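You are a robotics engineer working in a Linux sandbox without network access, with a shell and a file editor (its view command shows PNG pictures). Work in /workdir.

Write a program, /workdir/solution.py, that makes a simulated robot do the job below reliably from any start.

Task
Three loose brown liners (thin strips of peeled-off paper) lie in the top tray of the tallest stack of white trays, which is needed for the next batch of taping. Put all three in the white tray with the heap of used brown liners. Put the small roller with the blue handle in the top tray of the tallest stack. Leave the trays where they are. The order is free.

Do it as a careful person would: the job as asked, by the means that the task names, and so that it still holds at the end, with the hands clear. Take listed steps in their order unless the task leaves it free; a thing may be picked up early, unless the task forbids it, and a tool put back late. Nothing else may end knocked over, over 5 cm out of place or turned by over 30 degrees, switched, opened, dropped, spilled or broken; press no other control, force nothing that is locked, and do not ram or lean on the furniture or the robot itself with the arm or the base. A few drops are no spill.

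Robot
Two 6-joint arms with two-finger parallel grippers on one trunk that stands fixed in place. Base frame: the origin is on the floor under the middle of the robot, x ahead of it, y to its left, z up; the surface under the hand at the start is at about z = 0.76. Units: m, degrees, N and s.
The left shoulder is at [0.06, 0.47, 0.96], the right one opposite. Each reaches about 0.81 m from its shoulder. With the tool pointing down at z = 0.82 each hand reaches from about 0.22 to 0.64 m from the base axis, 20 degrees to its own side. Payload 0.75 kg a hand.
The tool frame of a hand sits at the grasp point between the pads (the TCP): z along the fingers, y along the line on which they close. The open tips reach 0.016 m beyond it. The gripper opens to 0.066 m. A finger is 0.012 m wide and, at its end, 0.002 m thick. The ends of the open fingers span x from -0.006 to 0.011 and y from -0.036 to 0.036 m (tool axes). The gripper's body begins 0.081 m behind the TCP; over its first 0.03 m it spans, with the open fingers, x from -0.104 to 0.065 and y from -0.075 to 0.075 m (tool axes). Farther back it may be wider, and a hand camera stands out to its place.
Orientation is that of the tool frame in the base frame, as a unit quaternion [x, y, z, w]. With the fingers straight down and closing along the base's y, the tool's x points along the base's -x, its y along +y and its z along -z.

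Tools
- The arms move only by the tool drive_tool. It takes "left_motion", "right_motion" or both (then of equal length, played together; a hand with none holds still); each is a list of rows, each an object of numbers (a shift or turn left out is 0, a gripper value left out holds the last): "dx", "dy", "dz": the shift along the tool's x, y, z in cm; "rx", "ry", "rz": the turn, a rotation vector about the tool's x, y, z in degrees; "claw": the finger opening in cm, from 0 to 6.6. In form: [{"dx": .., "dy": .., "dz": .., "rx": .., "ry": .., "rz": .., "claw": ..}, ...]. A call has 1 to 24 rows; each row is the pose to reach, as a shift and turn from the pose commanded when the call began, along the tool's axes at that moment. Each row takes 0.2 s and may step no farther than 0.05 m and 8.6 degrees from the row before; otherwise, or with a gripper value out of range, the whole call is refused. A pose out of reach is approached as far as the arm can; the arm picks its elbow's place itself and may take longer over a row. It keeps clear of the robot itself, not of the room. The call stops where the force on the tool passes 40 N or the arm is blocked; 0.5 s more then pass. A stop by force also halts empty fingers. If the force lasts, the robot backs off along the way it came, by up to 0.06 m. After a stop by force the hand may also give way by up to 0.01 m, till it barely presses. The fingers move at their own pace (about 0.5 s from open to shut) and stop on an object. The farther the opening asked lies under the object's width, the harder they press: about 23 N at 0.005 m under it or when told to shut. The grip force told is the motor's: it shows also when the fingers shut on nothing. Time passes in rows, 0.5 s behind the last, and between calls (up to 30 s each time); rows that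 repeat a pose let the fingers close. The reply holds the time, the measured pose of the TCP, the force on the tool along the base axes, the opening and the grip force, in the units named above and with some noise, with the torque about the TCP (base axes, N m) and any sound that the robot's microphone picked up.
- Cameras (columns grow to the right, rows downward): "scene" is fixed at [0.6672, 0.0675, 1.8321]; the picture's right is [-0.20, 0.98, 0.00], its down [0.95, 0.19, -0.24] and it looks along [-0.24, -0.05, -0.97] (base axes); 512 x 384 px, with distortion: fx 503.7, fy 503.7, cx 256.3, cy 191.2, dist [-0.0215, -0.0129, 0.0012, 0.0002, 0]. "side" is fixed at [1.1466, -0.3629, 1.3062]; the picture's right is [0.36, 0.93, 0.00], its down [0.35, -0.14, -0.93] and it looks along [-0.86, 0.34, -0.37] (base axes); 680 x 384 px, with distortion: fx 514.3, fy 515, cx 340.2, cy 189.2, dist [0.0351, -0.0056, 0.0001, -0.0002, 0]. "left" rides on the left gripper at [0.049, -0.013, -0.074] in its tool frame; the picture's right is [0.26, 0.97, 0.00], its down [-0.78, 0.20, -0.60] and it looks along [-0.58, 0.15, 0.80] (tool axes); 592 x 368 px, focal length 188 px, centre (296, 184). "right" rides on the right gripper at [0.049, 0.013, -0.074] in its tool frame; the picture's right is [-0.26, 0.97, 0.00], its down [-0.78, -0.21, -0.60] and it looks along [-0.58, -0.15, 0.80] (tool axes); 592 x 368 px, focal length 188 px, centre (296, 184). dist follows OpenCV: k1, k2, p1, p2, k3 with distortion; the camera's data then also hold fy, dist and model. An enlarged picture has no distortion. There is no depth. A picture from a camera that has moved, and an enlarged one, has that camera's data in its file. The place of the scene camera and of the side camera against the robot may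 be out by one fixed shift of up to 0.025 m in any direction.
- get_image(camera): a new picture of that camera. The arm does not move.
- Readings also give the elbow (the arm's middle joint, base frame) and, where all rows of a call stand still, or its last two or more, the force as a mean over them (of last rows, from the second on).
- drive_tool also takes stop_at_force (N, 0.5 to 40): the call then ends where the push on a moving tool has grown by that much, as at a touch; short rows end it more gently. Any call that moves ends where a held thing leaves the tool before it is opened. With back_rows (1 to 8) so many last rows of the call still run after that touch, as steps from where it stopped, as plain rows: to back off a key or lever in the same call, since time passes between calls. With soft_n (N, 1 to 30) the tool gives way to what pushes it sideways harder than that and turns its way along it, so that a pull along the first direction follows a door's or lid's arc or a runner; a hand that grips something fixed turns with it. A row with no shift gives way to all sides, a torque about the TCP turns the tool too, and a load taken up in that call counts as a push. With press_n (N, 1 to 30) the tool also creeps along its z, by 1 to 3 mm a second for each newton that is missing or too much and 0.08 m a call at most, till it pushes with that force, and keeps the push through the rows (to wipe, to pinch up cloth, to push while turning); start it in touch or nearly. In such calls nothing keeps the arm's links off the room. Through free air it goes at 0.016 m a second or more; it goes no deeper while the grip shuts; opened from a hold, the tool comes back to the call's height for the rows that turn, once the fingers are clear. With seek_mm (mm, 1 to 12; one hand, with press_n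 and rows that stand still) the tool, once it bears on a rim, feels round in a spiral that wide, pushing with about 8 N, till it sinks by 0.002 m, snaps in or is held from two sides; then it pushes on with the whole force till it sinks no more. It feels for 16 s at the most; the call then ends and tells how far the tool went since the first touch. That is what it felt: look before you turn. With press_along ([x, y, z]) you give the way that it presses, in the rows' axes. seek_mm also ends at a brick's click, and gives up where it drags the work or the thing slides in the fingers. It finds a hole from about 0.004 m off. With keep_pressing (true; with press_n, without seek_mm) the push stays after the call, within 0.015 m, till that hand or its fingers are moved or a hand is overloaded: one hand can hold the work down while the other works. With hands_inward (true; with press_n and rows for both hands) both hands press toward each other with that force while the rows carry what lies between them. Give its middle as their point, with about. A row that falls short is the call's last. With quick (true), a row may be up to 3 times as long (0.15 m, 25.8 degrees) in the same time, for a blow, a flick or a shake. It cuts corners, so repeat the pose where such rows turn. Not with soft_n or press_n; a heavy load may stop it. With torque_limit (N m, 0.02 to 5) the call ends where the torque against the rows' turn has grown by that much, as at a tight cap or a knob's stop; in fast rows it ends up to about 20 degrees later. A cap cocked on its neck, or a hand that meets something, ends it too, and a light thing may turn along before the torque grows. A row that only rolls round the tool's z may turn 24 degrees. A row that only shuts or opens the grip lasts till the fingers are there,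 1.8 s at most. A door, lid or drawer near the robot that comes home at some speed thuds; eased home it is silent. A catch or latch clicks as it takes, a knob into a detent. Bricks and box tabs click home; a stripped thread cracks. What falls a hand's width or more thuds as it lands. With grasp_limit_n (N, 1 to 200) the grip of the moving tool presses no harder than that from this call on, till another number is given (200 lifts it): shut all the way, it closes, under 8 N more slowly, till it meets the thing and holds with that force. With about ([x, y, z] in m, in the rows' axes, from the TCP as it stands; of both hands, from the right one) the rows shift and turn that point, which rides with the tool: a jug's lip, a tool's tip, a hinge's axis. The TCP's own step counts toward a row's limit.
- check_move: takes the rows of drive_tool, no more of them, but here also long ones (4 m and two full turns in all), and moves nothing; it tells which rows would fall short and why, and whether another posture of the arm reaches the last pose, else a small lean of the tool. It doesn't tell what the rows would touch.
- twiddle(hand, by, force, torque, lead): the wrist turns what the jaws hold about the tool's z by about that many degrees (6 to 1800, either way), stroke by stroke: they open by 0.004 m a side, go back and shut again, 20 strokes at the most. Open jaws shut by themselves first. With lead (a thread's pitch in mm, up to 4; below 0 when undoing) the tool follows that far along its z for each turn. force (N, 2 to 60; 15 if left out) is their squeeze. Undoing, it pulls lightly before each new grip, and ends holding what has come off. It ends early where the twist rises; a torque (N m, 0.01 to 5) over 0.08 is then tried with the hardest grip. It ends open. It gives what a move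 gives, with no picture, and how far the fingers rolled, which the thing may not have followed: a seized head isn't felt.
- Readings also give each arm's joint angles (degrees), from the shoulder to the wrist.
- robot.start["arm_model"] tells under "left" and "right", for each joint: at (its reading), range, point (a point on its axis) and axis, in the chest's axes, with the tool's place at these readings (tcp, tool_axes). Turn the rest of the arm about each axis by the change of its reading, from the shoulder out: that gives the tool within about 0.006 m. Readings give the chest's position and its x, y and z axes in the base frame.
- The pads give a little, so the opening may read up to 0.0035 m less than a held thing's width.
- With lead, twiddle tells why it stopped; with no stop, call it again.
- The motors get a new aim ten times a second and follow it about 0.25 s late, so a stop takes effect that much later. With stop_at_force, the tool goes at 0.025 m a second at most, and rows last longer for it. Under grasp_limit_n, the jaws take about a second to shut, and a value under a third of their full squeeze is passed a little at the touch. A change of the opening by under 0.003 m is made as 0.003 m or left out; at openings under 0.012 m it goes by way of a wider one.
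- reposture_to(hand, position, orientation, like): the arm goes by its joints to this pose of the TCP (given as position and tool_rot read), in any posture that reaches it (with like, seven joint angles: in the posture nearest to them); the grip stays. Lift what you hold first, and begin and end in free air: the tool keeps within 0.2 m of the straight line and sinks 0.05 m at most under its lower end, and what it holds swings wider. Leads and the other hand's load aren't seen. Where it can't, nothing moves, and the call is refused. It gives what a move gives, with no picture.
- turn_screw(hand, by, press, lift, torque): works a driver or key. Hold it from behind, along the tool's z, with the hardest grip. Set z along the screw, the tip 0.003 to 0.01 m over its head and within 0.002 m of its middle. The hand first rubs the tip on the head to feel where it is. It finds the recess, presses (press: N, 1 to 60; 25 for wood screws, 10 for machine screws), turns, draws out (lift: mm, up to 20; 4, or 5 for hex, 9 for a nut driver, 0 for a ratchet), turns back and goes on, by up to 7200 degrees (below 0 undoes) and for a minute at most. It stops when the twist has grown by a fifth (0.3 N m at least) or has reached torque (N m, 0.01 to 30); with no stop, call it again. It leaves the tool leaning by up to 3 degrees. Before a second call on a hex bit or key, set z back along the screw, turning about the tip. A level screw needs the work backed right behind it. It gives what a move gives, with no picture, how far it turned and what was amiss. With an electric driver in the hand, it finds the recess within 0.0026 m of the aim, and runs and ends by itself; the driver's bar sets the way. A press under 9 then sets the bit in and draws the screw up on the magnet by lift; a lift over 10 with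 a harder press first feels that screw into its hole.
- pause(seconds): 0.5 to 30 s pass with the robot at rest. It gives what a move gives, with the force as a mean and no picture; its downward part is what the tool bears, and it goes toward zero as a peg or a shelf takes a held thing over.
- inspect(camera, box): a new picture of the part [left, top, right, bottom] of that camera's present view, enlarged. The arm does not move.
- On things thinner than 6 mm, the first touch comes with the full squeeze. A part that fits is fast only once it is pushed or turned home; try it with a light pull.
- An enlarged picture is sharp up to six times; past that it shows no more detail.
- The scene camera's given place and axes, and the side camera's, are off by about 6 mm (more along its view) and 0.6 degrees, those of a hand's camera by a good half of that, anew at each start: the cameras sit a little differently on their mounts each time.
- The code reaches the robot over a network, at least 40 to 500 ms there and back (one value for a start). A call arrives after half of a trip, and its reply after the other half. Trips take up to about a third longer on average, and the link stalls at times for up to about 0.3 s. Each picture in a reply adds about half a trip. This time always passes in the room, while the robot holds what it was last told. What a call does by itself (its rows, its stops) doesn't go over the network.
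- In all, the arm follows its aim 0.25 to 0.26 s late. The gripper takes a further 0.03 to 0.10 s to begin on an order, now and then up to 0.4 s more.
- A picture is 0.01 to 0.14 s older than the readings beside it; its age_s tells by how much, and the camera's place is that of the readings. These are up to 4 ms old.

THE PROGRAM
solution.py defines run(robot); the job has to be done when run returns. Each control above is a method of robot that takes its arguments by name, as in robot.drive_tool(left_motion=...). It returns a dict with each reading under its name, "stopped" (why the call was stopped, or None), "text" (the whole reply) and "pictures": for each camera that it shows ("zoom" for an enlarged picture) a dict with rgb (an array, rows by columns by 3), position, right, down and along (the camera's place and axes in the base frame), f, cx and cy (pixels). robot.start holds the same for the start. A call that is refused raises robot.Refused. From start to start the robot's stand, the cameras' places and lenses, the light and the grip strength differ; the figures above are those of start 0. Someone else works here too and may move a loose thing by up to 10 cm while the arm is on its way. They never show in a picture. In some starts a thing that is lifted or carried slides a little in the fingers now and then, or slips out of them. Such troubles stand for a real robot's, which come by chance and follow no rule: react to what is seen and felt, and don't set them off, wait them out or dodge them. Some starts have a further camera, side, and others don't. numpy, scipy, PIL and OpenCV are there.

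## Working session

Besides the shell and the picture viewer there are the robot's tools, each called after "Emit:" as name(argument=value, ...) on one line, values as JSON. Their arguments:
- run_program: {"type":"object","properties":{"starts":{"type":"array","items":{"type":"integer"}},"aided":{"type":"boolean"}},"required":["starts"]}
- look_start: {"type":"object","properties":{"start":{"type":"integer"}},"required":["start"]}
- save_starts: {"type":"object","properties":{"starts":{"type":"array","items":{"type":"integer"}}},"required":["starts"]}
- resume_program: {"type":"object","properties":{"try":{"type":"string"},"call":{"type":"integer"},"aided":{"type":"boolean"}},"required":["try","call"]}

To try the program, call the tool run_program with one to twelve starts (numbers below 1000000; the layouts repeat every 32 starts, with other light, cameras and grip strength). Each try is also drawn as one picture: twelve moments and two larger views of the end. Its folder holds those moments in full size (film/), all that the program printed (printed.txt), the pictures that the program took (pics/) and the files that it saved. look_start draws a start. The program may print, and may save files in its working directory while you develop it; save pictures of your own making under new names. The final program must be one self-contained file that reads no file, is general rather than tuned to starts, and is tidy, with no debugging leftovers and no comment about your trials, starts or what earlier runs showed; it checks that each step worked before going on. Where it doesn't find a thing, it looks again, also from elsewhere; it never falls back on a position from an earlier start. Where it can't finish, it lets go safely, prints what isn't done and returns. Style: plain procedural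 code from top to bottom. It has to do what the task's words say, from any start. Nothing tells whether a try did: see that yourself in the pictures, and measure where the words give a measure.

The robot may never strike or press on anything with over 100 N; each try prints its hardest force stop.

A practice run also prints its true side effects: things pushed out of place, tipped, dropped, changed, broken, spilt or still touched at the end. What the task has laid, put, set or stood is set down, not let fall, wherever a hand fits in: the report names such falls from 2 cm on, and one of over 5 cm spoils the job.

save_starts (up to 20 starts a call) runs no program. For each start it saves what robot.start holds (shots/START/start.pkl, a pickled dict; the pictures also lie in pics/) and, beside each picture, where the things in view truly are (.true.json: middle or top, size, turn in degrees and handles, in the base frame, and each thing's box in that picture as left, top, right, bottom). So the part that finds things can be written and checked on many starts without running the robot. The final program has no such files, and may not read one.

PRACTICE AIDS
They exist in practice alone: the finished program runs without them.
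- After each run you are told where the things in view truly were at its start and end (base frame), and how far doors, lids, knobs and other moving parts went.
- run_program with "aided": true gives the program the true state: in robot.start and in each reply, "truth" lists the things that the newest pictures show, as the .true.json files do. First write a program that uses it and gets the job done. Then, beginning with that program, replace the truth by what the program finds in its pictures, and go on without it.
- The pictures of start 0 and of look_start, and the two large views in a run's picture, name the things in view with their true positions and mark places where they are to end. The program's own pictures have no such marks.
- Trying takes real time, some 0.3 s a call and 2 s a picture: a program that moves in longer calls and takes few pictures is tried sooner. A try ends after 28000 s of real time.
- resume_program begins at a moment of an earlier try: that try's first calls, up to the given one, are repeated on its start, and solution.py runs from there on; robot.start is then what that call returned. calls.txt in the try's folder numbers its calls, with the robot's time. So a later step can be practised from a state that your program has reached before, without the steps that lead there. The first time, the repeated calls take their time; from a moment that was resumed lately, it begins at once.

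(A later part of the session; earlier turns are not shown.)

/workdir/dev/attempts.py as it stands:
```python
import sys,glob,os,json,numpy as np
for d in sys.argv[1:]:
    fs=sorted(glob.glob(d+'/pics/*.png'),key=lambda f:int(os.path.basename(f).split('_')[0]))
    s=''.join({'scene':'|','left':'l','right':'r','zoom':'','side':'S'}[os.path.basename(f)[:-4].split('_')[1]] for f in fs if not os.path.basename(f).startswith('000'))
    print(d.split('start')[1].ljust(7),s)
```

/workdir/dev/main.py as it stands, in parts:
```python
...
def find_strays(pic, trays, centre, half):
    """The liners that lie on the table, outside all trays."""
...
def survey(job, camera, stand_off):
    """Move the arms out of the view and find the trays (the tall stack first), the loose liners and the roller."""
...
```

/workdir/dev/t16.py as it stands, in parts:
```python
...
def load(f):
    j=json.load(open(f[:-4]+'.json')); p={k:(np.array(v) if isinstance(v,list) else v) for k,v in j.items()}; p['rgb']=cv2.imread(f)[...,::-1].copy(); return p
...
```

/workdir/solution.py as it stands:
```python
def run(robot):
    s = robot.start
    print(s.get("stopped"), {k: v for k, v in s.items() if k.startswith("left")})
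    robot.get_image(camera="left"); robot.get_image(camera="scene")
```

```bash
cd /workdir && cp dev/main.py solution.py && python - <<'EOF'
import cv2,glob,numpy as np
a=cv2.imread(sorted(glob.glob('runs/030_start765501/pics/*left.png'))[-1]); b=cv2.imread(sorted(glob.glob('runs/030_start765501/pics/*scene.png'))[-1])
h=max(a.shape[0],b.shape[0]); cv2.imwrite('view/a.png',np.hstack([np.pad(x,((0,h-x.shape[0]),(0,0),(0,0))) for x in (a,b)]))
EOF
grep -h "STOP" runs/0{09,10,19,20,27,29}_*/out.txt | cut -c1-120 | sed 's/^[0-9]* //' | sed 's/row [0-9]*//' | sort | uniq -c
```

```text
     22 STOP stopped in  (left hand): the held thing left the tool; the commanded pose is now the measured one
      2 STOP stopped in  (right hand): the force on the tool passed its limit at 40 N (the readings are from after the
      6 STOP stopped in  (right hand): the held thing left the tool; the commanded pose is now the measured one
```

View /workdir/view/a.png

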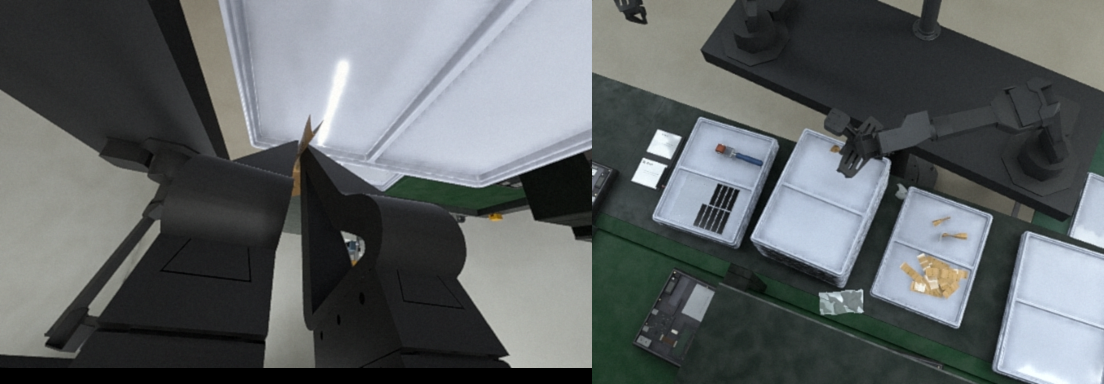

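```bash
cd /workdir && cmp solution.py runs/028_start16191/solution.py && echo same
```

```text
same
```

Emit:
run_program(starts=[466872,815158,148331,763358,947272,931696,865489,482471,456685,656217,724090,508364])

```text
start 466872: the program ran to its end; ended at 283 s after 154 calls; force stops 0; side effects: none; picture: runs/031_start466872/film.png
truly, at the start (base frame, m): used liner middle [0.441, -0.002, 0.92], its own corners [[0.454, 0.023, 0.922], [0.414, -0.011, 0.92], [0.428, -0.028, 0.92], [0.468, 0.006, 0.922]], 100% lying open; liner tray middle [0.489, 0.284, 0.768], turned -85.0 degrees; used liner middle [0.6, 0.005, 0.921], its own corners [[0.554, 0.028, 0.919], [0.631, -0.035, 0.926], [0.645, -0.018, 0.926], [0.568, 0.045, 0.919]], 100% lying open; used liner middle [0.45, -0.091, 0.921], its own corners [[0.442, -0.059, 0.92], [0.436, -0.122, 0.924], [0.458, -0.124, 0.924], [0.464, -0.061, 0.92]], 100% lying open; tape roller middle [0.485, -0.335, 0.811], turned -84.0 degrees; work tray middle [0.527, -0.036, 0.925], turned -86.0 degrees; battery tray middle [0.526, -0.036, 0.912], turned -86.0 degrees; battery tray middle [0.526, -0.036, 0.899], turned -86.0 degrees; battery tray middle [0.527, -0.036, 0.886], turned -86.0 degrees; battery tray middle [0.528, -0.036, 0.873], turned -86.0 degrees; battery tray middle [0.527, -0.036, 0.86], turned -86.0 degrees; battery tray middle [0.526, -0.036, 0.847], turned -86.0 degrees; battery tray middle [0.527, -0.036, 0.834], turned -86.0 degrees; battery tray middle [0.528, -0.036, 0.821], turned -86.0 degrees; battery tray middle [0.527, -0.036, 0.808], turned -86.0 degrees; battery tray middle [0.526, -0.036, 0.795], turned -86.0 degrees
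truly, at the end (base frame, m): used liner middle [0.421, 0.24, 0.768], its own corners [[0.412, 0.265, 0.765], [0.416, 0.214, 0.763], [0.435, 0.216, 0.763], [0.418, 0.266, 0.764]], 62% lying open; liner tray middle [0.489, 0.284, 0.768], turned -85.0 degrees; used liner middle [0.37, 0.238, 0.767], its own corners [[0.386, 0.285, 0.765], [0.339, 0.198, 0.765], [0.359, 0.189, 0.765], [0.396, 0.28, 0.764]], 84% lying open; used liner middle [0.413, 0.305, 0.769], its own corners [[0.417, 0.335, 0.766], [0.403, 0.282, 0.782], [0.422, 0.278, 0.772], [0.424, 0.331, 0.763]], 61% lying open; tape roller middle [0.423, -0.044, 0.928], turned -87.0 degrees; work tray middle [0.518, -0.037, 0.925], turned -86.0 degrees; plain battery pack middle [0.328, 0.949, 0.857], turned -86.0 degrees; large tray middle [0.492, 0.656, 0.795], turned -82.0 degrees; large battery tray middle [0.491, 0.656, 0.781], turned -82.0 degrees; large battery tray middle [0.49, 0.656, 0.768], turned -82.0 degrees; backing paper middle [0.329, 0.986, 0.862], its own corners [[0.353, 1.162, 0.815], [0.203, 0.849, 0.834], [0.302, 0.794, 0.869], [0.463, 1.113, 0.834]], 98% lying open; left tray middle [0.437, 0.945, 0.859], turned -86.0 degrees; battery tray middle [0.437, 0.945, 0.846], turned -86.0 degrees; side tray middle [0.134, 0.788, 0.698], turned 2.0 degrees; battery tray middle [0.436, 0.945, 0.833], turned -86.0 degrees; battery tray middle [0.436, 0.945, 0.82], turned -86.0 degrees
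truly, parts that move: lead of pack b one zero two turns from 0 (shut) to 90 (open) degrees: -0.8 at the start, -0.8 to -0.8 on the way, -0.8 at the end; roller wheel turns from 0 (shut) to 360 (open) degrees: -0 at the start, -0 to 4.8 on the way, 3.5 at the end; left margin of the part-used tape sheet turns from 0 (shut) to 90 (open) degrees: -0 at the start, -0 to -0 on the way, -0 at the end

start 815158: the program ran to its end; ended at 236 s after 139 calls; force stops 0; side effects: none; picture: runs/031_start815158/film.png
truly, at the start (base frame, m): used liner middle [0.327, 0.011, 0.92], its own corners [[0.343, 0.035, 0.922], [0.298, 0.006, 0.92], [0.31, -0.012, 0.92], [0.355, 0.016, 0.922]], 100% lying open; liner tray middle [0.41, 0.289, 0.768], turned -92.0 degrees; used liner middle [0.485, -0.001, 0.921], its own corners [[0.443, 0.027, 0.919], [0.511, -0.044, 0.926], [0.527, -0.029, 0.926], [0.459, 0.042, 0.919]], 100% lying open; used liner middle [0.325, -0.078, 0.921], its own corners [[0.321, -0.045, 0.92], [0.307, -0.106, 0.924], [0.328, -0.111, 0.924], [0.342, -0.05, 0.92]], 100% lying open; tape roller middle [0.329, -0.324, 0.811], turned -91.0 degrees; work tray middle [0.407, -0.033, 0.925], turned -93.0 degrees; battery tray middle [0.406, -0.033, 0.912], turned -93.0 degrees; battery tray middle [0.407, -0.032, 0.899], turned -93.0 degrees; battery tray middle [0.408, -0.032, 0.886], turned -93.0 degrees; battery tray middle [0.409, -0.033, 0.873], turned -93.0 degrees; battery tray middle [0.408, -0.033, 0.86], turned -93.0 degrees; battery tray middle [0.407, -0.033, 0.847], turned -93.0 degrees; battery tray middle [0.408, -0.033, 0.834], turned -93.0 degrees; battery tray middle [0.409, -0.033, 0.821], turned -93.0 degrees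; battery tray middle [0.408, -0.033, 0.808], turned -93.0 degrees; battery tray middle [0.407, -0.033, 0.795], turned -93.0 degrees
truly, at the end (base frame, m): used liner middle [0.333, 0.286, 0.77], its own corners [[0.316, 0.301, 0.767], [0.334, 0.278, 0.783], [0.35, 0.288, 0.773], [0.323, 0.305, 0.763]], 39% lying open; liner tray middle [0.409, 0.29, 0.768], turned -92.0 degrees; used liner middle [0.364, 0.324, 0.772], its own corners [[0.35, 0.365, 0.77], [0.386, 0.311, 0.791], [0.395, 0.308, 0.771], [0.365, 0.364, 0.763]], 54% lying open; used liner middle [0.332, 0.256, 0.773], its own corners [[0.306, 0.264, 0.774], [0.343, 0.247, 0.791], [0.352, 0.265, 0.783], [0.311, 0.271, 0.773]], 42% lying open; tape roller middle [0.318, -0.018, 0.928], turned -92.0 degrees; work tray middle [0.417, -0.032, 0.925], turned -93.0 degrees; swollen battery pack middle [0.404, -0.576, 0.765], turned 1.0 degrees; large tray middle [0.458, 0.658, 0.795], turned -89.0 degrees; large battery tray middle [0.457, 0.659, 0.781], turned -89.0 degrees; large battery tray middle [0.456, 0.659, 0.768], turned -89.0 degrees; laid tape strip middle [0.456, -0.535, 0.766], turned 1.0 degrees; lead of pack b one one one middle [0.478, -0.512, 0.762], turned to -0.0 degrees (shut 0.0, open 90.0); finished tray middle [0.414, -0.366, 0.807], turned -88.0 degrees; side tray middle [0.12, 0.833, 0.698], turned -5.0 degrees; battery tray middle [0.414, -0.366, 0.794], turned -88.0 degrees; left margin of the part-used tape sheet middle [0.432, -0.366, 0.802], turned to -0.0 degrees (shut 0.0, open 90.0)
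truly, parts that move: roller wheel turns from 0 (shut) to 360 (open) degrees: -0 at the start, -0 to 4.2 on the way, 4.2 at the end; left margin of the part-used tape sheet turns from 0 (shut) to 90 (open) degrees: -0 at the start, -0 to -0 on the way, -0 at the end; lead of pack b one one one turns from 0 (shut) to 90 (open) degrees: -0 at the start, -0 to -0 on the way, -0 at the end

start 148331: the program ran to its end; ended at 295 s after 140 calls; force stops 1, the hardest at 40 N; side effects: none; picture: runs/031_start148331/film.png
truly, at the start (base frame, m): used liner middle [0.386, 0.013, 0.92], its own corners [[0.399, 0.038, 0.922], [0.359, 0.005, 0.92], [0.373, -0.012, 0.92], [0.413, 0.022, 0.922]], 100% lying open; liner tray middle [0.434, 0.299, 0.768], turned -85.0 degrees; used liner middle [0.545, 0.02, 0.921], its own corners [[0.499, 0.043, 0.919], [0.576, -0.019, 0.926], [0.59, -0.002, 0.926], [0.513, 0.06, 0.919]], 100% lying open; used liner middle [0.395, -0.076, 0.921], its own corners [[0.387, -0.043, 0.92], [0.381, -0.106, 0.924], [0.403, -0.108, 0.924], [0.409, -0.045, 0.92]], 100% lying open; tape roller middle [0.43, -0.319, 0.811], turned -84.0 degrees; work tray middle [0.472, -0.021, 0.925], turned -86.0 degrees; battery tray middle [0.471, -0.021, 0.912], turned -86.0 degrees; battery tray middle [0.472, -0.02, 0.899], turned -86.0 degrees; battery tray middle [0.472, -0.02, 0.886], turned -86.0 degrees; battery tray middle [0.473, -0.02, 0.873], turned -86.0 degrees; battery tray middle [0.472, -0.02, 0.86], turned -86.0 degrees; battery tray middle [0.471, -0.02, 0.847], turned -86.0 degrees; battery tray middle [0.472, -0.02, 0.834], turned -86.0 degrees; battery tray middle [0.473, -0.02, 0.821], turned -86.0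 degrees; battery tray middle [0.472, -0.02, 0.808], turned -86.0 degrees; used liner middle [0.472, 0.292, 0.768], its own corners [[0.483, 0.321, 0.773], [0.444, 0.276, 0.769], [0.46, 0.262, 0.766], [0.5, 0.307, 0.769]], 100% lying open
truly, at the end (base frame, m): used liner middle [0.361, 0.29, 0.769], its own corners [[0.341, 0.294, 0.772], [0.374, 0.269, 0.763], [0.381, 0.275, 0.763], [0.358, 0.304, 0.779]], 52% lying open; liner tray middle [0.434, 0.3, 0.768], turned -85.0 degrees; used liner middle [0.338, 0.268, 0.767], its own corners [[0.313, 0.311, 0.766], [0.346, 0.219, 0.768], [0.366, 0.228, 0.765], [0.33, 0.317, 0.763]], 80% lying open; used liner middle [0.343, 0.344, 0.77], its own corners [[0.325, 0.321, 0.768], [0.346, 0.357, 0.784], [0.349, 0.37, 0.767], [0.32, 0.328, 0.763]], 51% lying open; tape roller middle [0.37, -0.022, 0.928], turned -88.0 degrees; work tray middle [0.466, -0.02, 0.924], turned -86.0 degrees; large tray middle [0.436, 0.671, 0.795], turned -82.0 degrees; large battery tray middle [0.436, 0.672, 0.781], turned -82.0 degrees; large battery tray middle [0.435, 0.672, 0.768], turned -82.0 degrees; swollen battery pack middle [0.536, -0.56, 0.765], turned 8.0 degrees; side tray middle [0.079, 0.803, 0.698], turned 2.0 degrees
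truly, parts that move: roller wheel turns from 0 (shut) to 360 (open) degrees: -0 at the start, -0 to 1.2 on the way, 0.7 at the end; left margin of the part-used tape sheet turns from 0 (shut) to 90 (open) degrees: -0 at the start, -0 to -0 on the way, -0 at the end

start 763358: the program ran to its end; ended at 320 s after 172 calls; force stops 0; side effects: none; picture: runs/031_start763358/film.png
truly, at the start (base frame, m): used liner middle [0.443, 0.006, 0.92], its own corners [[0.456, 0.032, 0.922], [0.415, -0.002, 0.92], [0.429, -0.019, 0.92], [0.47, 0.015, 0.922]], 100% lying open; liner tray middle [0.492, 0.292, 0.768], turned -85.0 degrees; used liner middle [0.602, 0.012, 0.921], its own corners [[0.556, 0.036, 0.919], [0.633, -0.027, 0.926], [0.647, -0.01, 0.926], [0.57, 0.053, 0.919]], 100% lying open; used liner middle [0.451, -0.083, 0.921], its own corners [[0.444, -0.05, 0.92], [0.437, -0.113, 0.924], [0.459, -0.115, 0.924], [0.466, -0.052, 0.92]], 100% lying open; tape roller middle [0.485, -0.326, 0.811], turned -84.0 degrees; work tray middle [0.528, -0.028, 0.925], turned -86.0 degrees; battery tray middle [0.527, -0.028, 0.912], turned -86.0 degrees; battery tray middle [0.528, -0.028, 0.899], turned -86.0 degrees; battery tray middle [0.529, -0.028, 0.886], turned -86.0 degrees; battery tray middle [0.529, -0.028, 0.873], turned -86.0 degrees; battery tray middle [0.529, -0.028, 0.86], turned -86.0 degrees; battery tray middle [0.528, -0.028, 0.847], turned -87.0 degrees; battery tray middle [0.529, -0.028, 0.834], turned -87.0 degrees; battery tray middle [0.53, -0.028, 0.821], turned -86.0 degrees; battery tray middle [0.529, -0.028, 0.808], turned -87.0 degrees; battery tray middle [0.528, -0.028, 0.795], turned -86.0 degrees
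truly, at the end (base frame, m): used liner middle [0.416, 0.299, 0.768], its own corners [[0.432, 0.278, 0.773], [0.418, 0.325, 0.765], [0.399, 0.321, 0.763], [0.42, 0.277, 0.764]], 62% lying open; liner tray middle [0.492, 0.293, 0.768], turned -85.0 degrees; used liner middle [0.409, 0.257, 0.767], its own corners [[0.378, 0.296, 0.766], [0.425, 0.21, 0.764], [0.444, 0.221, 0.764], [0.391, 0.303, 0.764]], 86% lying open; used liner middle [0.419, 0.351, 0.767], its own corners [[0.39, 0.34, 0.764], [0.45, 0.345, 0.763], [0.448, 0.367, 0.763], [0.388, 0.345, 0.764]], 74% lying open; tape roller middle [0.43, -0.036, 0.928], turned -87.0 degrees; work tray middle [0.535, -0.028, 0.924], turned -86.0 degrees; large tray middle [0.497, 0.664, 0.795], turned -82.0 degrees; large battery tray middle [0.496, 0.665, 0.781], turned -82.0 degrees; large battery tray middle [0.495, 0.664, 0.768], turned -82.0 degrees; side tray middle [0.141, 0.798, 0.698], turned 2.0 degrees
truly, parts that move: roller wheel turns from 0 (shut) to 360 (open) degrees: -0 at the start, -0 to 1.6 on the way, 1.6 at the end; left margin of the part-used tape sheet turns from 0 (shut) to 90 (open) degrees: -0 at the start, -0 to -0 on the way, -0 at the end

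start 947272: the program ran to its end; ended at 265 s after 150 calls; force stops 1, the hardest at 40 N; side effects: none; picture: runs/031_start947272/film.png
truly, at the start (base frame, m): used liner middle [0.392, 0.011, 0.92], its own corners [[0.409, 0.033, 0.922], [0.363, 0.007, 0.92], [0.374, -0.012, 0.92], [0.42, 0.014, 0.922]], 100% lying open; liner tray middle [0.492, 0.283, 0.768], turned -95.0 degrees; used liner middle [0.549, -0.012, 0.921], its own corners [[0.509, 0.019, 0.919], [0.572, -0.057, 0.926], [0.589, -0.043, 0.926], [0.525, 0.033, 0.919]], 100% lying open; used liner middle [0.384, -0.079, 0.921], its own corners [[0.382, -0.045, 0.92], [0.364, -0.106, 0.924], [0.385, -0.112, 0.924], [0.404, -0.051, 0.92]], 100% lying open; tape roller middle [0.373, -0.324, 0.811], turned -95.0 degrees; work tray middle [0.469, -0.039, 0.925], turned -97.0 degrees; battery tray middle [0.468, -0.039, 0.912], turned -97.0 degrees; battery tray middle [0.469, -0.038, 0.899], turned -97.0 degrees; battery tray middle [0.47, -0.038, 0.886], turned -97.0 degrees; battery tray middle [0.471, -0.039, 0.873], turned -97.0 degrees; battery tray middle [0.47, -0.038, 0.86], turned -97.0 degrees; battery tray middle [0.469, -0.038, 0.847], turned -97.0 degrees; battery tray middle [0.47, -0.039, 0.834], turned -97.0 degrees; battery tray middle [0.471, -0.039, 0.821], turned -97.0 degrees; piece of clear film middle [0.335, 0.154, 0.767], its own corners [[0.316, 0.135, 0.763], [0.349, 0.138, 0.761], [0.353, 0.165, 0.76], [0.339, 0.153, 0.761]], 56% lying open; battery tray middle [0.47, -0.039, 0.808], turned -97.0 degrees
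truly, at the end (base frame, m): used liner middle [0.387, 0.252, 0.769], its own corners [[0.393, 0.229, 0.77], [0.398, 0.274, 0.763], [0.389, 0.277, 0.764], [0.382, 0.241, 0.782]], 46% lying open; liner tray middle [0.492, 0.283, 0.768], turned -95.0 degrees; used liner middle [0.425, 0.277, 0.771], its own corners [[0.417, 0.324, 0.769], [0.429, 0.239, 0.793], [0.448, 0.242, 0.781], [0.437, 0.319, 0.765]], 71% lying open; used liner middle [0.421, 0.354, 0.767], its own corners [[0.391, 0.362, 0.765], [0.447, 0.335, 0.764], [0.453, 0.356, 0.766], [0.394, 0.368, 0.765]], 74% lying open; tape roller middle [0.371, -0.03, 0.928], turned -99.0 degrees; work tray middle [0.467, -0.039, 0.925], turned -97.0 degrees; swollen battery pack middle [0.431, -0.58, 0.765], turned -3.0 degrees; laid tape strip middle [0.485, -0.543, 0.766], turned -3.0 degrees; large tray middle [0.564, 0.647, 0.795], turned -92.0 degrees; lead of pack b one one one middle [0.509, -0.521, 0.762], turned to -0.0 degrees (shut 0.0, open 90.0); side tray middle [0.238, 0.844, 0.698], turned -8.0 degrees; plain battery pack middle [0.459, 0.967, 0.857], turned -97.0 degrees; large battery tray middle [0.564, 0.648, 0.781], turned -92.0 degrees; large battery tray middle [0.563, 0.648, 0.768], turned -92.0 degrees; finished tray middle [0.449, -0.372, 0.807], turned -92.0 degrees; battery tray middle [0.451, -0.372, 0.794], turned -92.0 degrees
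truly, parts that move: roller wheel turns from 0 (shut) to 360 (open) degrees: -0 at the start, -0.1 to 1.3 on the way, 1.3 at the end; lead of pack b one one one turns from 0 (shut) to 90 (open) degrees: -0 at the start, -0 to -0 on the way, -0 at the end; left margin of the part-used tape sheet turns from 0 (shut) to 90 (open) degrees: -0 at the start, -0 to -0 on the way, -0 at the end

start 931696: the program ran to its end; ended at 295 s after 146 calls; force stops 0; side effects: none; picture: runs/031_start931696/film.png
truly, at the start (base frame, m): used liner middle [0.391, 0.031, 0.92], its own corners [[0.406, 0.056, 0.922], [0.363, 0.025, 0.92], [0.376, 0.007, 0.92], [0.419, 0.038, 0.922]], 100% lying open; liner tray middle [0.463, 0.313, 0.768], turned -89.0 degrees; used liner middle [0.55, 0.025, 0.921], its own corners [[0.507, 0.052, 0.919], [0.578, -0.017, 0.926], [0.594, -0.001, 0.926], [0.522, 0.068, 0.919]], 100% lying open; used liner middle [0.393, -0.058, 0.921], its own corners [[0.388, -0.025, 0.92], [0.376, -0.087, 0.924], [0.398, -0.091, 0.924], [0.41, -0.029, 0.92]], 100% lying open; tape roller middle [0.408, -0.304, 0.811], turned -89.0 degrees; work tray middle [0.474, -0.009, 0.925], turned -91.0 degrees; battery tray middle [0.473, -0.009, 0.912], turned -91.0 degrees; battery tray middle [0.474, -0.009, 0.899], turned -91.0 degrees; battery tray middle [0.475, -0.009, 0.886], turned -91.0 degrees; battery tray middle [0.475, -0.009, 0.873], turned -91.0 degrees; battery tray middle [0.475, -0.009, 0.86], turned -91.0 degrees; battery tray middle [0.474, -0.009, 0.847], turned -91.0 degrees; battery tray middle [0.475, -0.009, 0.834], turned -91.0 degrees; battery tray middle [0.476, -0.009, 0.821], turned -91.0 degrees;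 battery tray middle [0.475, -0.009, 0.808], turned -91.0 degrees; battery tray middle [0.474, -0.009, 0.795], turned -91.0 degrees
truly, at the end (base frame, m): used liner middle [0.371, 0.302, 0.769], its own corners [[0.394, 0.294, 0.771], [0.358, 0.323, 0.763], [0.351, 0.317, 0.763], [0.377, 0.291, 0.782]], 44% lying open; liner tray middle [0.462, 0.313, 0.768], turned -89.0 degrees; used liner middle [0.397, 0.327, 0.767], its own corners [[0.376, 0.371, 0.765], [0.406, 0.278, 0.764], [0.426, 0.287, 0.764], [0.393, 0.374, 0.763]], 80% lying open; used liner middle [0.358, 0.235, 0.771], its own corners [[0.335, 0.246, 0.763], [0.362, 0.214, 0.765], [0.361, 0.217, 0.786], [0.334, 0.246, 0.772]], 41% lying open; tape roller middle [0.386, -0.046, 0.928], turned -88.0 degrees; work tray middle [0.476, -0.009, 0.924], turned -90.0 degrees; large tray middle [0.496, 0.683, 0.795], turned -86.0 degrees; large battery tray middle [0.495, 0.684, 0.781], turned -86.0 degrees; large battery tray middle [0.494, 0.684, 0.768], turned -86.0 degrees; swollen battery pack middle [0.494, -0.552, 0.765], turned 3.0 degrees; laid tape strip middle [0.543, -0.509, 0.766], turned 3.0 degrees
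truly, parts that move: lead of pack b one zero two turns from 0 (shut) to 90 (open) degrees: -0.8 at the start, -0.8 to -0.8 on the way, -0.8 at the end; roller wheel turns from 0 (shut) to 360 (open) degrees: -0 at the start, -70.4 to 78.5 on the way, 78.5 at the end; left margin of the part-used tape sheet turns from 0 (shut) to 90 (open) degrees: -0 at the start, -0 to -0 on the way, -0 at the end

start 865489: the program ran to its end; ended at 243 s after 139 calls; force stops 0; side effects: none; picture: runs/031_start865489/film.png
truly, at the start (base frame, m): used liner middle [0.336, 0.017, 0.92], its own corners [[0.351, 0.041, 0.922], [0.308, 0.011, 0.92], [0.32, -0.007, 0.92], [0.364, 0.022, 0.922]], 100% lying open; liner tray middle [0.41, 0.297, 0.768], turned -90.0 degrees; used liner middle [0.495, 0.009, 0.921], its own corners [[0.451, 0.036, 0.919], [0.522, -0.033, 0.926], [0.537, -0.018, 0.926], [0.467, 0.052, 0.919]], 100% lying open; used liner middle [0.336, -0.073, 0.921], its own corners [[0.332, -0.04, 0.92], [0.319, -0.102, 0.924], [0.341, -0.106, 0.924], [0.353, -0.044, 0.92]], 100% lying open; tape roller middle [0.349, -0.318, 0.811], turned -89.0 degrees; work tray middle [0.418, -0.025, 0.925], turned -91.0 degrees; battery tray middle [0.417, -0.025, 0.912], turned -91.0 degrees; battery tray middle [0.418, -0.025, 0.899], turned -91.0 degrees; battery tray middle [0.418, -0.025, 0.886], turned -91.0 degrees; battery tray middle [0.419, -0.025, 0.873], turned -91.0 degrees; battery tray middle [0.418, -0.025, 0.86], turned -91.0 degrees; battery tray middle [0.418, -0.025, 0.847], turned -92.0 degrees; battery tray middle [0.418, -0.025, 0.834], turned -92.0 degrees; battery tray middle [0.419, -0.025, 0.821], turned -91.0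 degrees; battery tray middle [0.418, -0.025, 0.808], turned -92.0 degrees; battery tray middle [0.418, -0.025, 0.795], turned -91.0 degrees
truly, at the end (base frame, m): used liner middle [0.332, 0.286, 0.768], its own corners [[0.312, 0.304, 0.763], [0.346, 0.264, 0.763], [0.354, 0.271, 0.764], [0.317, 0.309, 0.764]], 49% lying open; liner tray middle [0.41, 0.297, 0.768], turned -90.0 degrees; used liner middle [0.361, 0.316, 0.771], its own corners [[0.345, 0.36, 0.767], [0.373, 0.295, 0.794], [0.387, 0.287, 0.778], [0.367, 0.359, 0.763]], 64% lying open; used liner middle [0.333, 0.248, 0.771], its own corners [[0.305, 0.242, 0.767], [0.34, 0.247, 0.785], [0.349, 0.264, 0.776], [0.306, 0.253, 0.764]], 46% lying open; tape roller middle [0.317, -0.026, 0.928], turned -91.0 degrees; work tray middle [0.411, -0.025, 0.925], turned -91.0 degrees; large tray middle [0.447, 0.667, 0.795], turned -87.0 degrees; large battery tray middle [0.447, 0.668, 0.781], turned -87.0 degrees; large battery tray middle [0.446, 0.668, 0.768], turned -87.0 degrees; swollen battery pack middle [0.431, -0.568, 0.765], turned 3.0 degrees; laid tape strip middle [0.482, -0.526, 0.766], turned 3.0 degrees; lead of pack b one one one middle [0.503, -0.502, 0.762], turned to -0.0 degrees (shut 0.0, open 90.0); finished tray middle [0.438, -0.358, 0.807], turned -86.0 degrees; battery tray middle [0.437, -0.358, 0.794], turned -86.0 degrees; left margin of the part-used tape sheet middle [0.455, -0.357, 0.802], turned to -0.0 degrees (shut 0.0, open 90.0)
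truly, parts that move: lead of pack b one zero two turns from 0 (shut) to 90 (open) degrees: -0.8 at the start, -0.8 to -0.8 on the way, -0.8 at the end; roller wheel turns from 0 (shut) to 360 (open) degrees: -0 at the start, -0.4 to 0.2 on the way, -0.4 at the end; left margin of the part-used tape sheet turns from 0 (shut) to 90 (open) degrees: -0 at the start, -0 to -0 on the way, -0 at the end; lead of pack b one one one turns from 0 (shut) to 90 (open) degrees: -0 at the start, -0 to -0 on the way, -0 at the end

start 482471: the program ran to its end; ended at 442 s after 224 calls; force stops 0; side effects: none; picture: runs/031_start482471/film.png
truly, at the start (base frame, m): used liner middle [0.345, 0.009, 0.92], its own corners [[0.358, 0.034, 0.922], [0.317, 0.002, 0.92], [0.331, -0.016, 0.92], [0.372, 0.017, 0.922]], 100% lying open; liner tray middle [0.402, 0.294, 0.768], turned -86.0 degrees; used liner middle [0.504, 0.011, 0.921], its own corners [[0.459, 0.035, 0.919], [0.534, -0.029, 0.926], [0.548, -0.013, 0.926], [0.473, 0.052, 0.919]], 100% lying open; used liner middle [0.351, -0.08, 0.921], its own corners [[0.344, -0.047, 0.92], [0.335, -0.11, 0.924], [0.357, -0.113, 0.924], [0.366, -0.05, 0.92]], 100% lying open; tape roller middle [0.378, -0.324, 0.811], turned -86.0 degrees; work tray middle [0.429, -0.027, 0.925], turned -88.0 degrees; battery tray middle [0.428, -0.027, 0.912], turned -88.0 degrees; battery tray middle [0.429, -0.027, 0.899], turned -88.0 degrees; battery tray middle [0.43, -0.027, 0.886], turned -88.0 degrees; battery tray middle [0.43, -0.027, 0.873], turned -88.0 degrees; battery tray middle [0.43, -0.027, 0.86], turned -88.0 degrees; battery tray middle [0.429, -0.027, 0.847], turned -88.0 degrees; battery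 tray middle [0.43, -0.027, 0.834], turned -88.0 degrees; battery tray middle [0.431, -0.027, 0.821], turned -88.0 degrees; battery tray middle [0.43, -0.027, 0.808], turned -88.0 degrees; battery tray middle [0.429, -0.027, 0.795], turned -88.0 degrees
truly, at the end (base frame, m): used liner middle [0.316, 0.288, 0.768], its own corners [[0.294, 0.302, 0.763], [0.334, 0.267, 0.763], [0.341, 0.276, 0.764], [0.298, 0.307, 0.764]], 50% lying open; liner tray middle [0.402, 0.294, 0.768], turned -86.0 degrees; used liner middle [0.327, 0.316, 0.775], its own corners [[0.317, 0.354, 0.775], [0.312, 0.306, 0.793], [0.322, 0.287, 0.796], [0.325, 0.346, 0.793]], 40% lying open; used liner middle [0.331, 0.236, 0.773], its own corners [[0.305, 0.231, 0.772], [0.341, 0.235, 0.792], [0.342, 0.255, 0.782], [0.306, 0.239, 0.771]], 35% lying open; tape roller middle [0.329, -0.029, 0.928], turned -86.0 degrees; work tray middle [0.435, -0.027, 0.925], turned -87.0 degrees; large tray middle [0.417, 0.665, 0.795], turned -84.0 degrees; large battery tray middle [0.416, 0.666, 0.781], turned -83.0 degrees; large battery tray middle [0.415, 0.666, 0.768], turned -83.0 degrees; swollen battery pack middle [0.475, -0.568, 0.765], turned 6.0 degrees; laid tape strip middle [0.523, -0.523, 0.766], turned 6.0 degrees
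truly, parts that move: roller wheel turns from 0 (shut) to 360 (open) degrees: -0 at the start, -0 to 18.8 on the way, 17.8 at the end; lead of pack b one one one turns from 0 (shut) to 90 (open) degrees: -0 at the start, -0 to -0 on the way, -0 at the end; right margin of the part-used tape sheet turns from 0 (shut) to 90 (open) degrees: -0 at the start, -0 to -0 on the way, -0 at the end; left margin of the part-used tape sheet turns from 0 (shut) to 90 (open) degrees: -0 at the start, -0 to -0 on the way, -0 at the end
Not done: 1 liner(s) still lie outside the tray with the heap.

start 456685: the program ran to its end; ended at 280 s after 154 calls; force stops 0; side effects: none; picture: runs/031_start456685/film.png
truly, at the start (base frame, m): used liner middle [0.35, 0.024, 0.92], its own corners [[0.366, 0.047, 0.922], [0.321, 0.019, 0.92], [0.333, 0.0, 0.92], [0.378, 0.028, 0.922]], 100% lying open; liner tray middle [0.435, 0.301, 0.768], turned -92.0 degrees; used liner middle [0.508, 0.01, 0.921], its own corners [[0.466, 0.038, 0.919], [0.534, -0.034, 0.926], [0.55, -0.018, 0.926], [0.482, 0.053, 0.919]], 100% lying open; used liner middle [0.347, -0.066, 0.921], its own corners [[0.344, -0.032, 0.92], [0.329, -0.094, 0.924], [0.35, -0.099, 0.924], [0.365, -0.038, 0.92]], 100% lying open; tape roller middle [0.35, -0.312, 0.811], turned -92.0 degrees; work tray middle [0.43, -0.021, 0.925], turned -93.0 degrees; battery tray middle [0.429, -0.021, 0.912], turned -93.0 degrees; battery tray middle [0.43, -0.021, 0.899], turned -94.0 degrees; battery tray middle [0.431, -0.021, 0.886], turned -94.0 degrees; battery tray middle [0.431, -0.021, 0.873], turned -94.0 degrees; battery tray middle [0.431, -0.021, 0.86], turned -94.0 degrees; battery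 tray middle [0.43, -0.021, 0.847], turned -94.0 degrees; battery tray middle [0.431, -0.021, 0.834], turned -94.0 degrees; battery tray middle [0.432, -0.021, 0.821], turned -94.0 degrees; battery tray middle [0.431, -0.021, 0.808], turned -94.0 degrees; battery tray middle [0.43, -0.021, 0.795], turned -93.0 degrees
truly, at the end (base frame, m): used liner middle [0.348, 0.358, 0.769], its own corners [[0.369, 0.368, 0.771], [0.324, 0.364, 0.764], [0.323, 0.355, 0.763], [0.36, 0.354, 0.782]], 43% lying open; liner tray middle [0.434, 0.301, 0.768], turned -92.0 degrees; used liner middle [0.382, 0.286, 0.773], its own corners [[0.375, 0.33, 0.778], [0.408, 0.264, 0.785], [0.408, 0.258, 0.763], [0.384, 0.329, 0.763]], 55% lying open; used liner middle [0.33, 0.291, 0.77], its own corners [[0.319, 0.32, 0.769], [0.325, 0.269, 0.783], [0.346, 0.27, 0.778], [0.332, 0.32, 0.765]], 59% lying open; tape roller middle [0.325, -0.003, 0.928], turned -96.0 degrees; work tray middle [0.425, -0.021, 0.925], turned -94.0 degrees; swollen battery pack middle [0.423, -0.564, 0.765], turned 0.0 degrees; large tray middle [0.486, 0.669, 0.795], turned -89.0 degrees; large battery tray middle [0.485, 0.67, 0.781], turned -89.0 degrees; large battery tray middle [0.484, 0.67, 0.768], turned -89.0 degrees; laid tape strip middle [0.475, -0.524, 0.766], turned 0.0 degrees; lead of pack b one one one middle [0.497, -0.501, 0.762], turned to -0.0 degrees (shut 0.0, open 90.0); side tray middle [0.149, 0.847, 0.698], turned -5.0 degrees; finished tray middle [0.43, -0.354, 0.807], turned -88.0 degrees
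truly, parts that move: roller wheel turns from 0 (shut) to 360 (open) degrees: -0 at the start, -0.5 to 48.2 on the way, 48.2 at the end; left margin of the part-used tape sheet turns from 0 (shut) to 90 (open) degrees: -0 at the start, -0 to -0 on the way, -0 at the end; lead of pack b one one one turns from 0 (shut) to 90 (open) degrees: -0 at the start, -0 to -0 on the way, -0 at the end

start 656217: the program ran to its end; ended at 252 s after 136 calls; force stops 0; side effects: none; picture: runs/031_start656217/film.png
truly, at the start (base frame, m): used liner middle [0.388, 0.031, 0.92], its own corners [[0.406, 0.053, 0.922], [0.36, 0.028, 0.92], [0.37, 0.009, 0.92], [0.417, 0.033, 0.922]], 100% lying open; liner tray middle [0.494, 0.301, 0.768], turned -96.0 degrees; used liner middle [0.545, 0.005, 0.921], its own corners [[0.505, 0.037, 0.919], [0.568, -0.04, 0.926], [0.585, -0.026, 0.926], [0.522, 0.051, 0.919]], 100% lying open; used liner middle [0.379, -0.058, 0.921], its own corners [[0.378, -0.025, 0.92], [0.359, -0.085, 0.924], [0.38, -0.092, 0.924], [0.399, -0.031, 0.92]], 100% lying open; tape roller middle [0.363, -0.304, 0.811], turned -96.0 degrees; work tray middle [0.465, -0.02, 0.925], turned -98.0 degrees; battery tray middle [0.464, -0.02, 0.912], turned -98.0 degrees; battery tray middle [0.465, -0.019, 0.899], turned -98.0 degrees; battery tray middle [0.466, -0.02, 0.886], turned -98.0 degrees; battery tray middle [0.466, -0.02, 0.873], turned -98.0 degrees; battery tray middle [0.466, -0.02, 0.86], turned -98.0 degrees; battery tray middle [0.465, -0.02, 0.847], turned -98.0 degrees; battery tray middle [0.466, -0.02, 0.834], turned -98.0 degrees; piece of clear film middle [0.334, 0.175, 0.767], its own corners [[0.315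, 0.156, 0.763], [0.348, 0.159, 0.761], [0.353, 0.186, 0.76], [0.338, 0.175, 0.761]], 56% lying open; battery tray middle [0.467, -0.02, 0.821], turned -98.0 degrees; battery tray middle [0.466, -0.02, 0.808], turned -98.0 degrees
truly, at the end (base frame, m): used liner middle [0.413, 0.366, 0.771], its own corners [[0.433, 0.372, 0.77], [0.404, 0.373, 0.781], [0.391, 0.362, 0.77], [0.422, 0.359, 0.782]], 39% lying open; liner tray middle [0.494, 0.301, 0.768], turned -96.0 degrees; used liner middle [0.431, 0.301, 0.773], its own corners [[0.416, 0.343, 0.777], [0.461, 0.284, 0.785], [0.463, 0.279, 0.764], [0.422, 0.342, 0.763]], 52% lying open; used liner middle [0.41, 0.261, 0.769], its own corners [[0.384, 0.277, 0.765], [0.428, 0.243, 0.781], [0.438, 0.26, 0.771], [0.389, 0.281, 0.763]], 60% lying open; tape roller middle [0.362, 0.01, 0.928], turned -99.0 degrees; work tray middle [0.467, -0.019, 0.924], turned -98.0 degrees; swollen battery pack middle [0.417, -0.561, 0.765], turned -4.0 degrees; laid tape strip middle [0.472, -0.525, 0.766], turned -4.0 degrees; large tray middle [0.573, 0.664, 0.795], turned -93.0 degrees; side tray middle [0.251, 0.867, 0.698], turned -9.0 degrees; large battery tray middle [0.572, 0.665, 0.781], turned -93.0 degrees; lead of pack b one one one middle [0.495, -0.503, 0.762], turned to -0.0 degrees (shut 0.0, open 90.0); large battery tray middle [0.571, 0.665, 0.768], turned -93.0 degrees
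truly, parts that move: roller wheel turns from 0 (shut) to 360 (open) degrees: -0 at the start, -0 to 4.6 on the way, 3.6 at the end; lead of pack b one one one turns from 0 (shut) to 90 (open) degrees: -0 at the start, -0 to -0 on the way, -0 at the end; left margin of the part-used tape sheet turns from 0 (shut) to 90 (open) degrees: -0 at the start, -0 to -0 on the way, -0 at the end

start 724090: the program ran to its end; ended at 316 s after 150 calls; force stops 0; side effects: none; picture: runs/031_start724090/film.png
truly, at the start (base frame, m): used liner middle [0.309, 0.039, 0.92], its own corners [[0.324, 0.063, 0.922], [0.281, 0.033, 0.92], [0.293, 0.015, 0.92], [0.337, 0.045, 0.922]], 100% lying open; liner tray middle [0.382, 0.32, 0.768], turned -90.0 degrees; used liner middle [0.468, 0.032, 0.921], its own corners [[0.424, 0.059, 0.919], [0.496, -0.01, 0.926], [0.511, 0.006, 0.926], [0.44, 0.075, 0.919]], 100% lying open; used liner middle [0.31, -0.05, 0.921], its own corners [[0.305, -0.017, 0.92], [0.293, -0.079, 0.924], [0.315, -0.083, 0.924], [0.327, -0.021, 0.92]], 100% lying open; tape roller middle [0.324, -0.296, 0.811], turned -89.0 degrees; work tray middle [0.391, -0.002, 0.925], turned -91.0 degrees; battery tray middle [0.39, -0.002, 0.912], turned -91.0 degrees; battery tray middle [0.391, -0.001, 0.899], turned -91.0 degrees; battery tray middle [0.392, -0.001, 0.886], turned -91.0 degrees; battery tray middle [0.392, -0.002, 0.873], turned -91.0 degrees; battery tray middle [0.392, -0.002, 0.86], turned -91.0 degrees; battery tray middle [0.391, -0.002, 0.847], turned -91.0 degrees; battery tray middle [0.392, -0.002, 0.834], turned -91.0 degrees; battery tray middle [0.393, -0.002, 0.821], turned -91.0 degrees; battery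 tray middle [0.392, -0.002, 0.808], turned -91.0 degrees; battery tray middle [0.391, -0.002, 0.795], turned -91.0 degrees
truly, at the end (base frame, m): used liner middle [0.292, 0.289, 0.768], its own corners [[0.273, 0.308, 0.764], [0.303, 0.265, 0.763], [0.313, 0.272, 0.763], [0.278, 0.312, 0.764]], 55% lying open; liner tray middle [0.381, 0.32, 0.768], turned -90.0 degrees; used liner middle [0.319, 0.303, 0.77], its own corners [[0.305, 0.351, 0.771], [0.32, 0.254, 0.764], [0.341, 0.26, 0.764], [0.321, 0.351, 0.775]], 78% lying open; used liner middle [0.302, 0.371, 0.773], its own corners [[0.282, 0.392, 0.78], [0.316, 0.35, 0.778], [0.328, 0.367, 0.773], [0.288, 0.395, 0.781]], 55% lying open; tape roller middle [0.295, 0.012, 0.928], turned -93.0 degrees; work tray middle [0.39, -0.002, 0.925], turned -91.0 degrees; large tray middle [0.417, 0.69, 0.795], turned -87.0 degrees; large battery tray middle [0.416, 0.691, 0.781], turned -87.0 degrees; large battery tray middle [0.415, 0.691, 0.768], turned -87.0 degrees; swollen battery pack middle [0.408, -0.544, 0.765], turned 3.0 degrees; laid tape strip middle [0.458, -0.502, 0.766], turned 3.0 degrees; plain battery pack middle [0.28, 0.997, 0.857], turned -91.0 degrees; laid tape strip middle [0.482, 0.926, 0.86], turned -91.0 degrees; left tray middle [0.388, 0.983, 0.859], turned -91.0 degrees; battery tray middle [0.387, 0.983, 0.846], turned -91.0 degrees; lead of pack b one one one middle [0.479, -0.478, 0.762], turned to -0.0 degrees (shut 0.0, open 90.0)
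truly, parts that move: roller wheel turns from 0 (shut) to 360 (open) degrees: -0 at the start, -2.2 to -0 on the way, -1.2 at the end; lead of pack b one one one turns from 0 (shut) to 90 (open) degrees: -0 at the start, -0 to -0 on the way, -0 at the end; left margin of the part-used tape sheet turns from 0 (shut) to 90 (open) degrees: -0 at the start, -0 to -0 on the way, -0 at the end

start 508364: the program ran to its end; ended at 338 s after 191 calls; force stops 0; side effects: none; picture: runs/031_start508364/film.png
truly, at the start (base frame, m): used liner middle [0.464, 0.012, 0.92], its own corners [[0.478, 0.036, 0.922], [0.436, 0.005, 0.92], [0.449, -0.013, 0.92], [0.491, 0.019, 0.922]], 100% lying open; liner tray middle [0.529, 0.295, 0.768], turned -88.0 degrees; used liner middle [0.623, 0.009, 0.921], its own corners [[0.579, 0.035, 0.919], [0.652, -0.032, 0.926], [0.666, -0.016, 0.926], [0.593, 0.051, 0.919]], 100% lying open; used liner middle [0.467, -0.078, 0.921], its own corners [[0.462, -0.044, 0.92], [0.451, -0.107, 0.924], [0.473, -0.111, 0.924], [0.483, -0.048, 0.92]], 100% lying open; tape roller middle [0.488, -0.323, 0.811], turned -87.0 degrees; work tray middle [0.547, -0.027, 0.925], turned -89.0 degrees; battery tray middle [0.546, -0.027, 0.912], turned -89.0 degrees; battery tray middle [0.547, -0.027, 0.899], turned -89.0 degrees; battery tray middle [0.548, -0.027, 0.886], turned -89.0 degrees; battery tray middle [0.548, -0.027, 0.873], turned -89.0 degrees; battery tray middle [0.548, -0.027, 0.86], turned -89.0 degrees; battery tray middle [0.547, -0.027, 0.847], turned -90.0 degrees; battery tray middle [0.548, -0.027, 0.834], turned -90.0 degrees; piece of clear film middle [0.389, 0.147, 0.767], its own corners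 [[0.373, 0.125, 0.763], [0.405, 0.133, 0.761], [0.406, 0.161, 0.76], [0.393, 0.147, 0.761]], 56% lying open; battery tray middle [0.549, -0.027, 0.821], turned -89.0 degrees; battery tray middle [0.548, -0.027, 0.808], turned -90.0 degrees
truly, at the end (base frame, m): used liner middle [0.44, 0.339, 0.77], its own corners [[0.449, 0.345, 0.783], [0.419, 0.35, 0.765], [0.418, 0.345, 0.764], [0.451, 0.324, 0.78]], 37% lying open; liner tray middle [0.528, 0.295, 0.768], turned -88.0 degrees; used liner middle [0.437, 0.289, 0.772], its own corners [[0.426, 0.334, 0.769], [0.452, 0.265, 0.793], [0.462, 0.257, 0.776], [0.444, 0.333, 0.763]], 59% lying open; used liner middle [0.47, 0.269, 0.769], its own corners [[0.465, 0.291, 0.781], [0.474, 0.241, 0.769], [0.493, 0.252, 0.771], [0.467, 0.288, 0.763]], 68% lying open; tape roller middle [0.446, -0.032, 0.928], turned -88.0 degrees; work tray middle [0.555, -0.028, 0.925], turned -89.0 degrees; large tray middle [0.553, 0.666, 0.795], turned -85.0 degrees; large battery tray middle [0.553, 0.666, 0.781], turned -85.0 degrees; large battery tray middle [0.552, 0.666, 0.768], turned -85.0 degrees
truly, parts that move: roller wheel turns from 0 (shut) to 360 (open) degrees: -0 at the start, -0 to 6.7 on the way, 6.5 at the end; left margin of the part-used tape sheet turns from 0 (shut) to 90 (open) degrees: -0 at the start, -0 to -0 on the way, -0 at the end
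```

```bash
cd /workdir; python dev/attempts.py runs/031_*; cat > dev/t23.py <<'EOF'
import sys,glob,cv2,numpy as np
sys.path.insert(0,'dev'); import main as M; from t16 import load
np.set_printoptions(precision=3,suppress=True,linewidth=200)
d=sys.argv[1]; fs=sorted(glob.glob(d+'/pics/*.png'))
class R:
    Refused=Exception
    def __init__(s,k): s.k=k
    def get_image(s,camera): return {'pictures':{camera:load(fs[s.k])}}
    def inspect(s,camera,box): s.k+=1; return {'pictures':{'zoom':load(fs[s.k])}}
M.park=lambda *a:None
job={'trays':[],'shifts seen':[np.zeros(2)],'shifts felt':[]}
for k,f in enumerate(fs):
    if f.endswith('_scene.png') and '/000_' not in f:
        job['robot']=R(k); ok=M.survey(job,'scene',0)
        st=M.find_strays(job["overview"], job["trays"], job["trays"][0], (0.3, 0.45))
        print(f[-13:-10],ok,len(job['trays']),[(l['points'].mean(0),round(l['floor'],2),len(l['points'])) for l in job['liners']],'strays',[(l['points'].mean(0),len(l['points'])) for l in st],'roller',job['roller'] and job['roller']['middle'])
EOF
python dev/t23.py runs/031_start482471 | sed 's/array//g; s/np.float64//g'
```

```text
148331  |llll|llll|llll|rrr|
456685  |llll|llll|llll|rrr|rrr|
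466872  |llll|llllll|llll|rrrrr|
482471  |llll|llll|llll|r|r|r|r|r|r|r|rrr|rrr|
508364  |llllll|llllll|l|l|l|llll|rrr|
656217  |llll|llll|llll|rrr|
724090  |llllll|llll|llll|rrr|
763358  |llll|llll|llll|llll|rrr|
815158  |llll|llll|llll|rrr|
865489  |llll|llll|llll|rrr|
931696  |llll|llll|llll|rrr|
947272  |llllll|llll|llll|rrr|
005 True 3 [(([0.34 , 0.021]), (0.92), 1367), (([ 0.345, -0.068]), (0.92), 1681), (([0.497, 0.021]), (0.92), 2510), (([ 0.556, -0.293]), (0.8), 1718)] strays [] roller [ 0.367 -0.282]
050 True 3 [(([ 0.346, -0.069]), (0.92), 1677), (([0.498, 0.02 ]), (0.92), 2516), (([ 0.555, -0.295]), (0.8), 1838)] strays [] roller [ 0.368 -0.281]
094 True 3 [(([ 0.349, -0.067]), (0.92), 1679), (([ 0.554, -0.293]), (0.8), 1738)] strays [] roller [ 0.367 -0.282]
135 True 3 [(([ 0.555, -0.294]), (0.8), 1838)] strays [] roller [ 0.367 -0.281]
145 True 3 [(([ 0.554, -0.295]), (0.8), 1691)] strays [] roller [ 0.368 -0.282]
155 True 3 [(([ 0.556, -0.291]), (0.8), 1575)] strays [] roller [ 0.367 -0.282]
165 True 3 [(([ 0.555, -0.294]), (0.8), 1799)] strays [] roller [ 0.367 -0.282]
175 True 3 [(([ 0.557, -0.291]), (0.8), 1771)] strays [] roller [ 0.367 -0.282]
185 True 3 [(([ 0.555, -0.291]), (0.8), 1751)] strays [] roller [ 0.368 -0.281]
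195 True 3 [(([ 0.555, -0.295]), (0.8), 1944)] strays [] roller [ 0.367 -0.282]
205 True 3 [(([ 0.555, -0.294]), (0.8), 1768)] strays [] roller [ 0.368 -0.281]
226 True 3 [(([ 0.556, -0.292]), (0.8), 1853)] strays [] roller [ 0.357 -0.283]
255 True 3 [(([ 0.556, -0.293]), (0.81), 1815)] strays [] roller [0.321 0.01 ]
```

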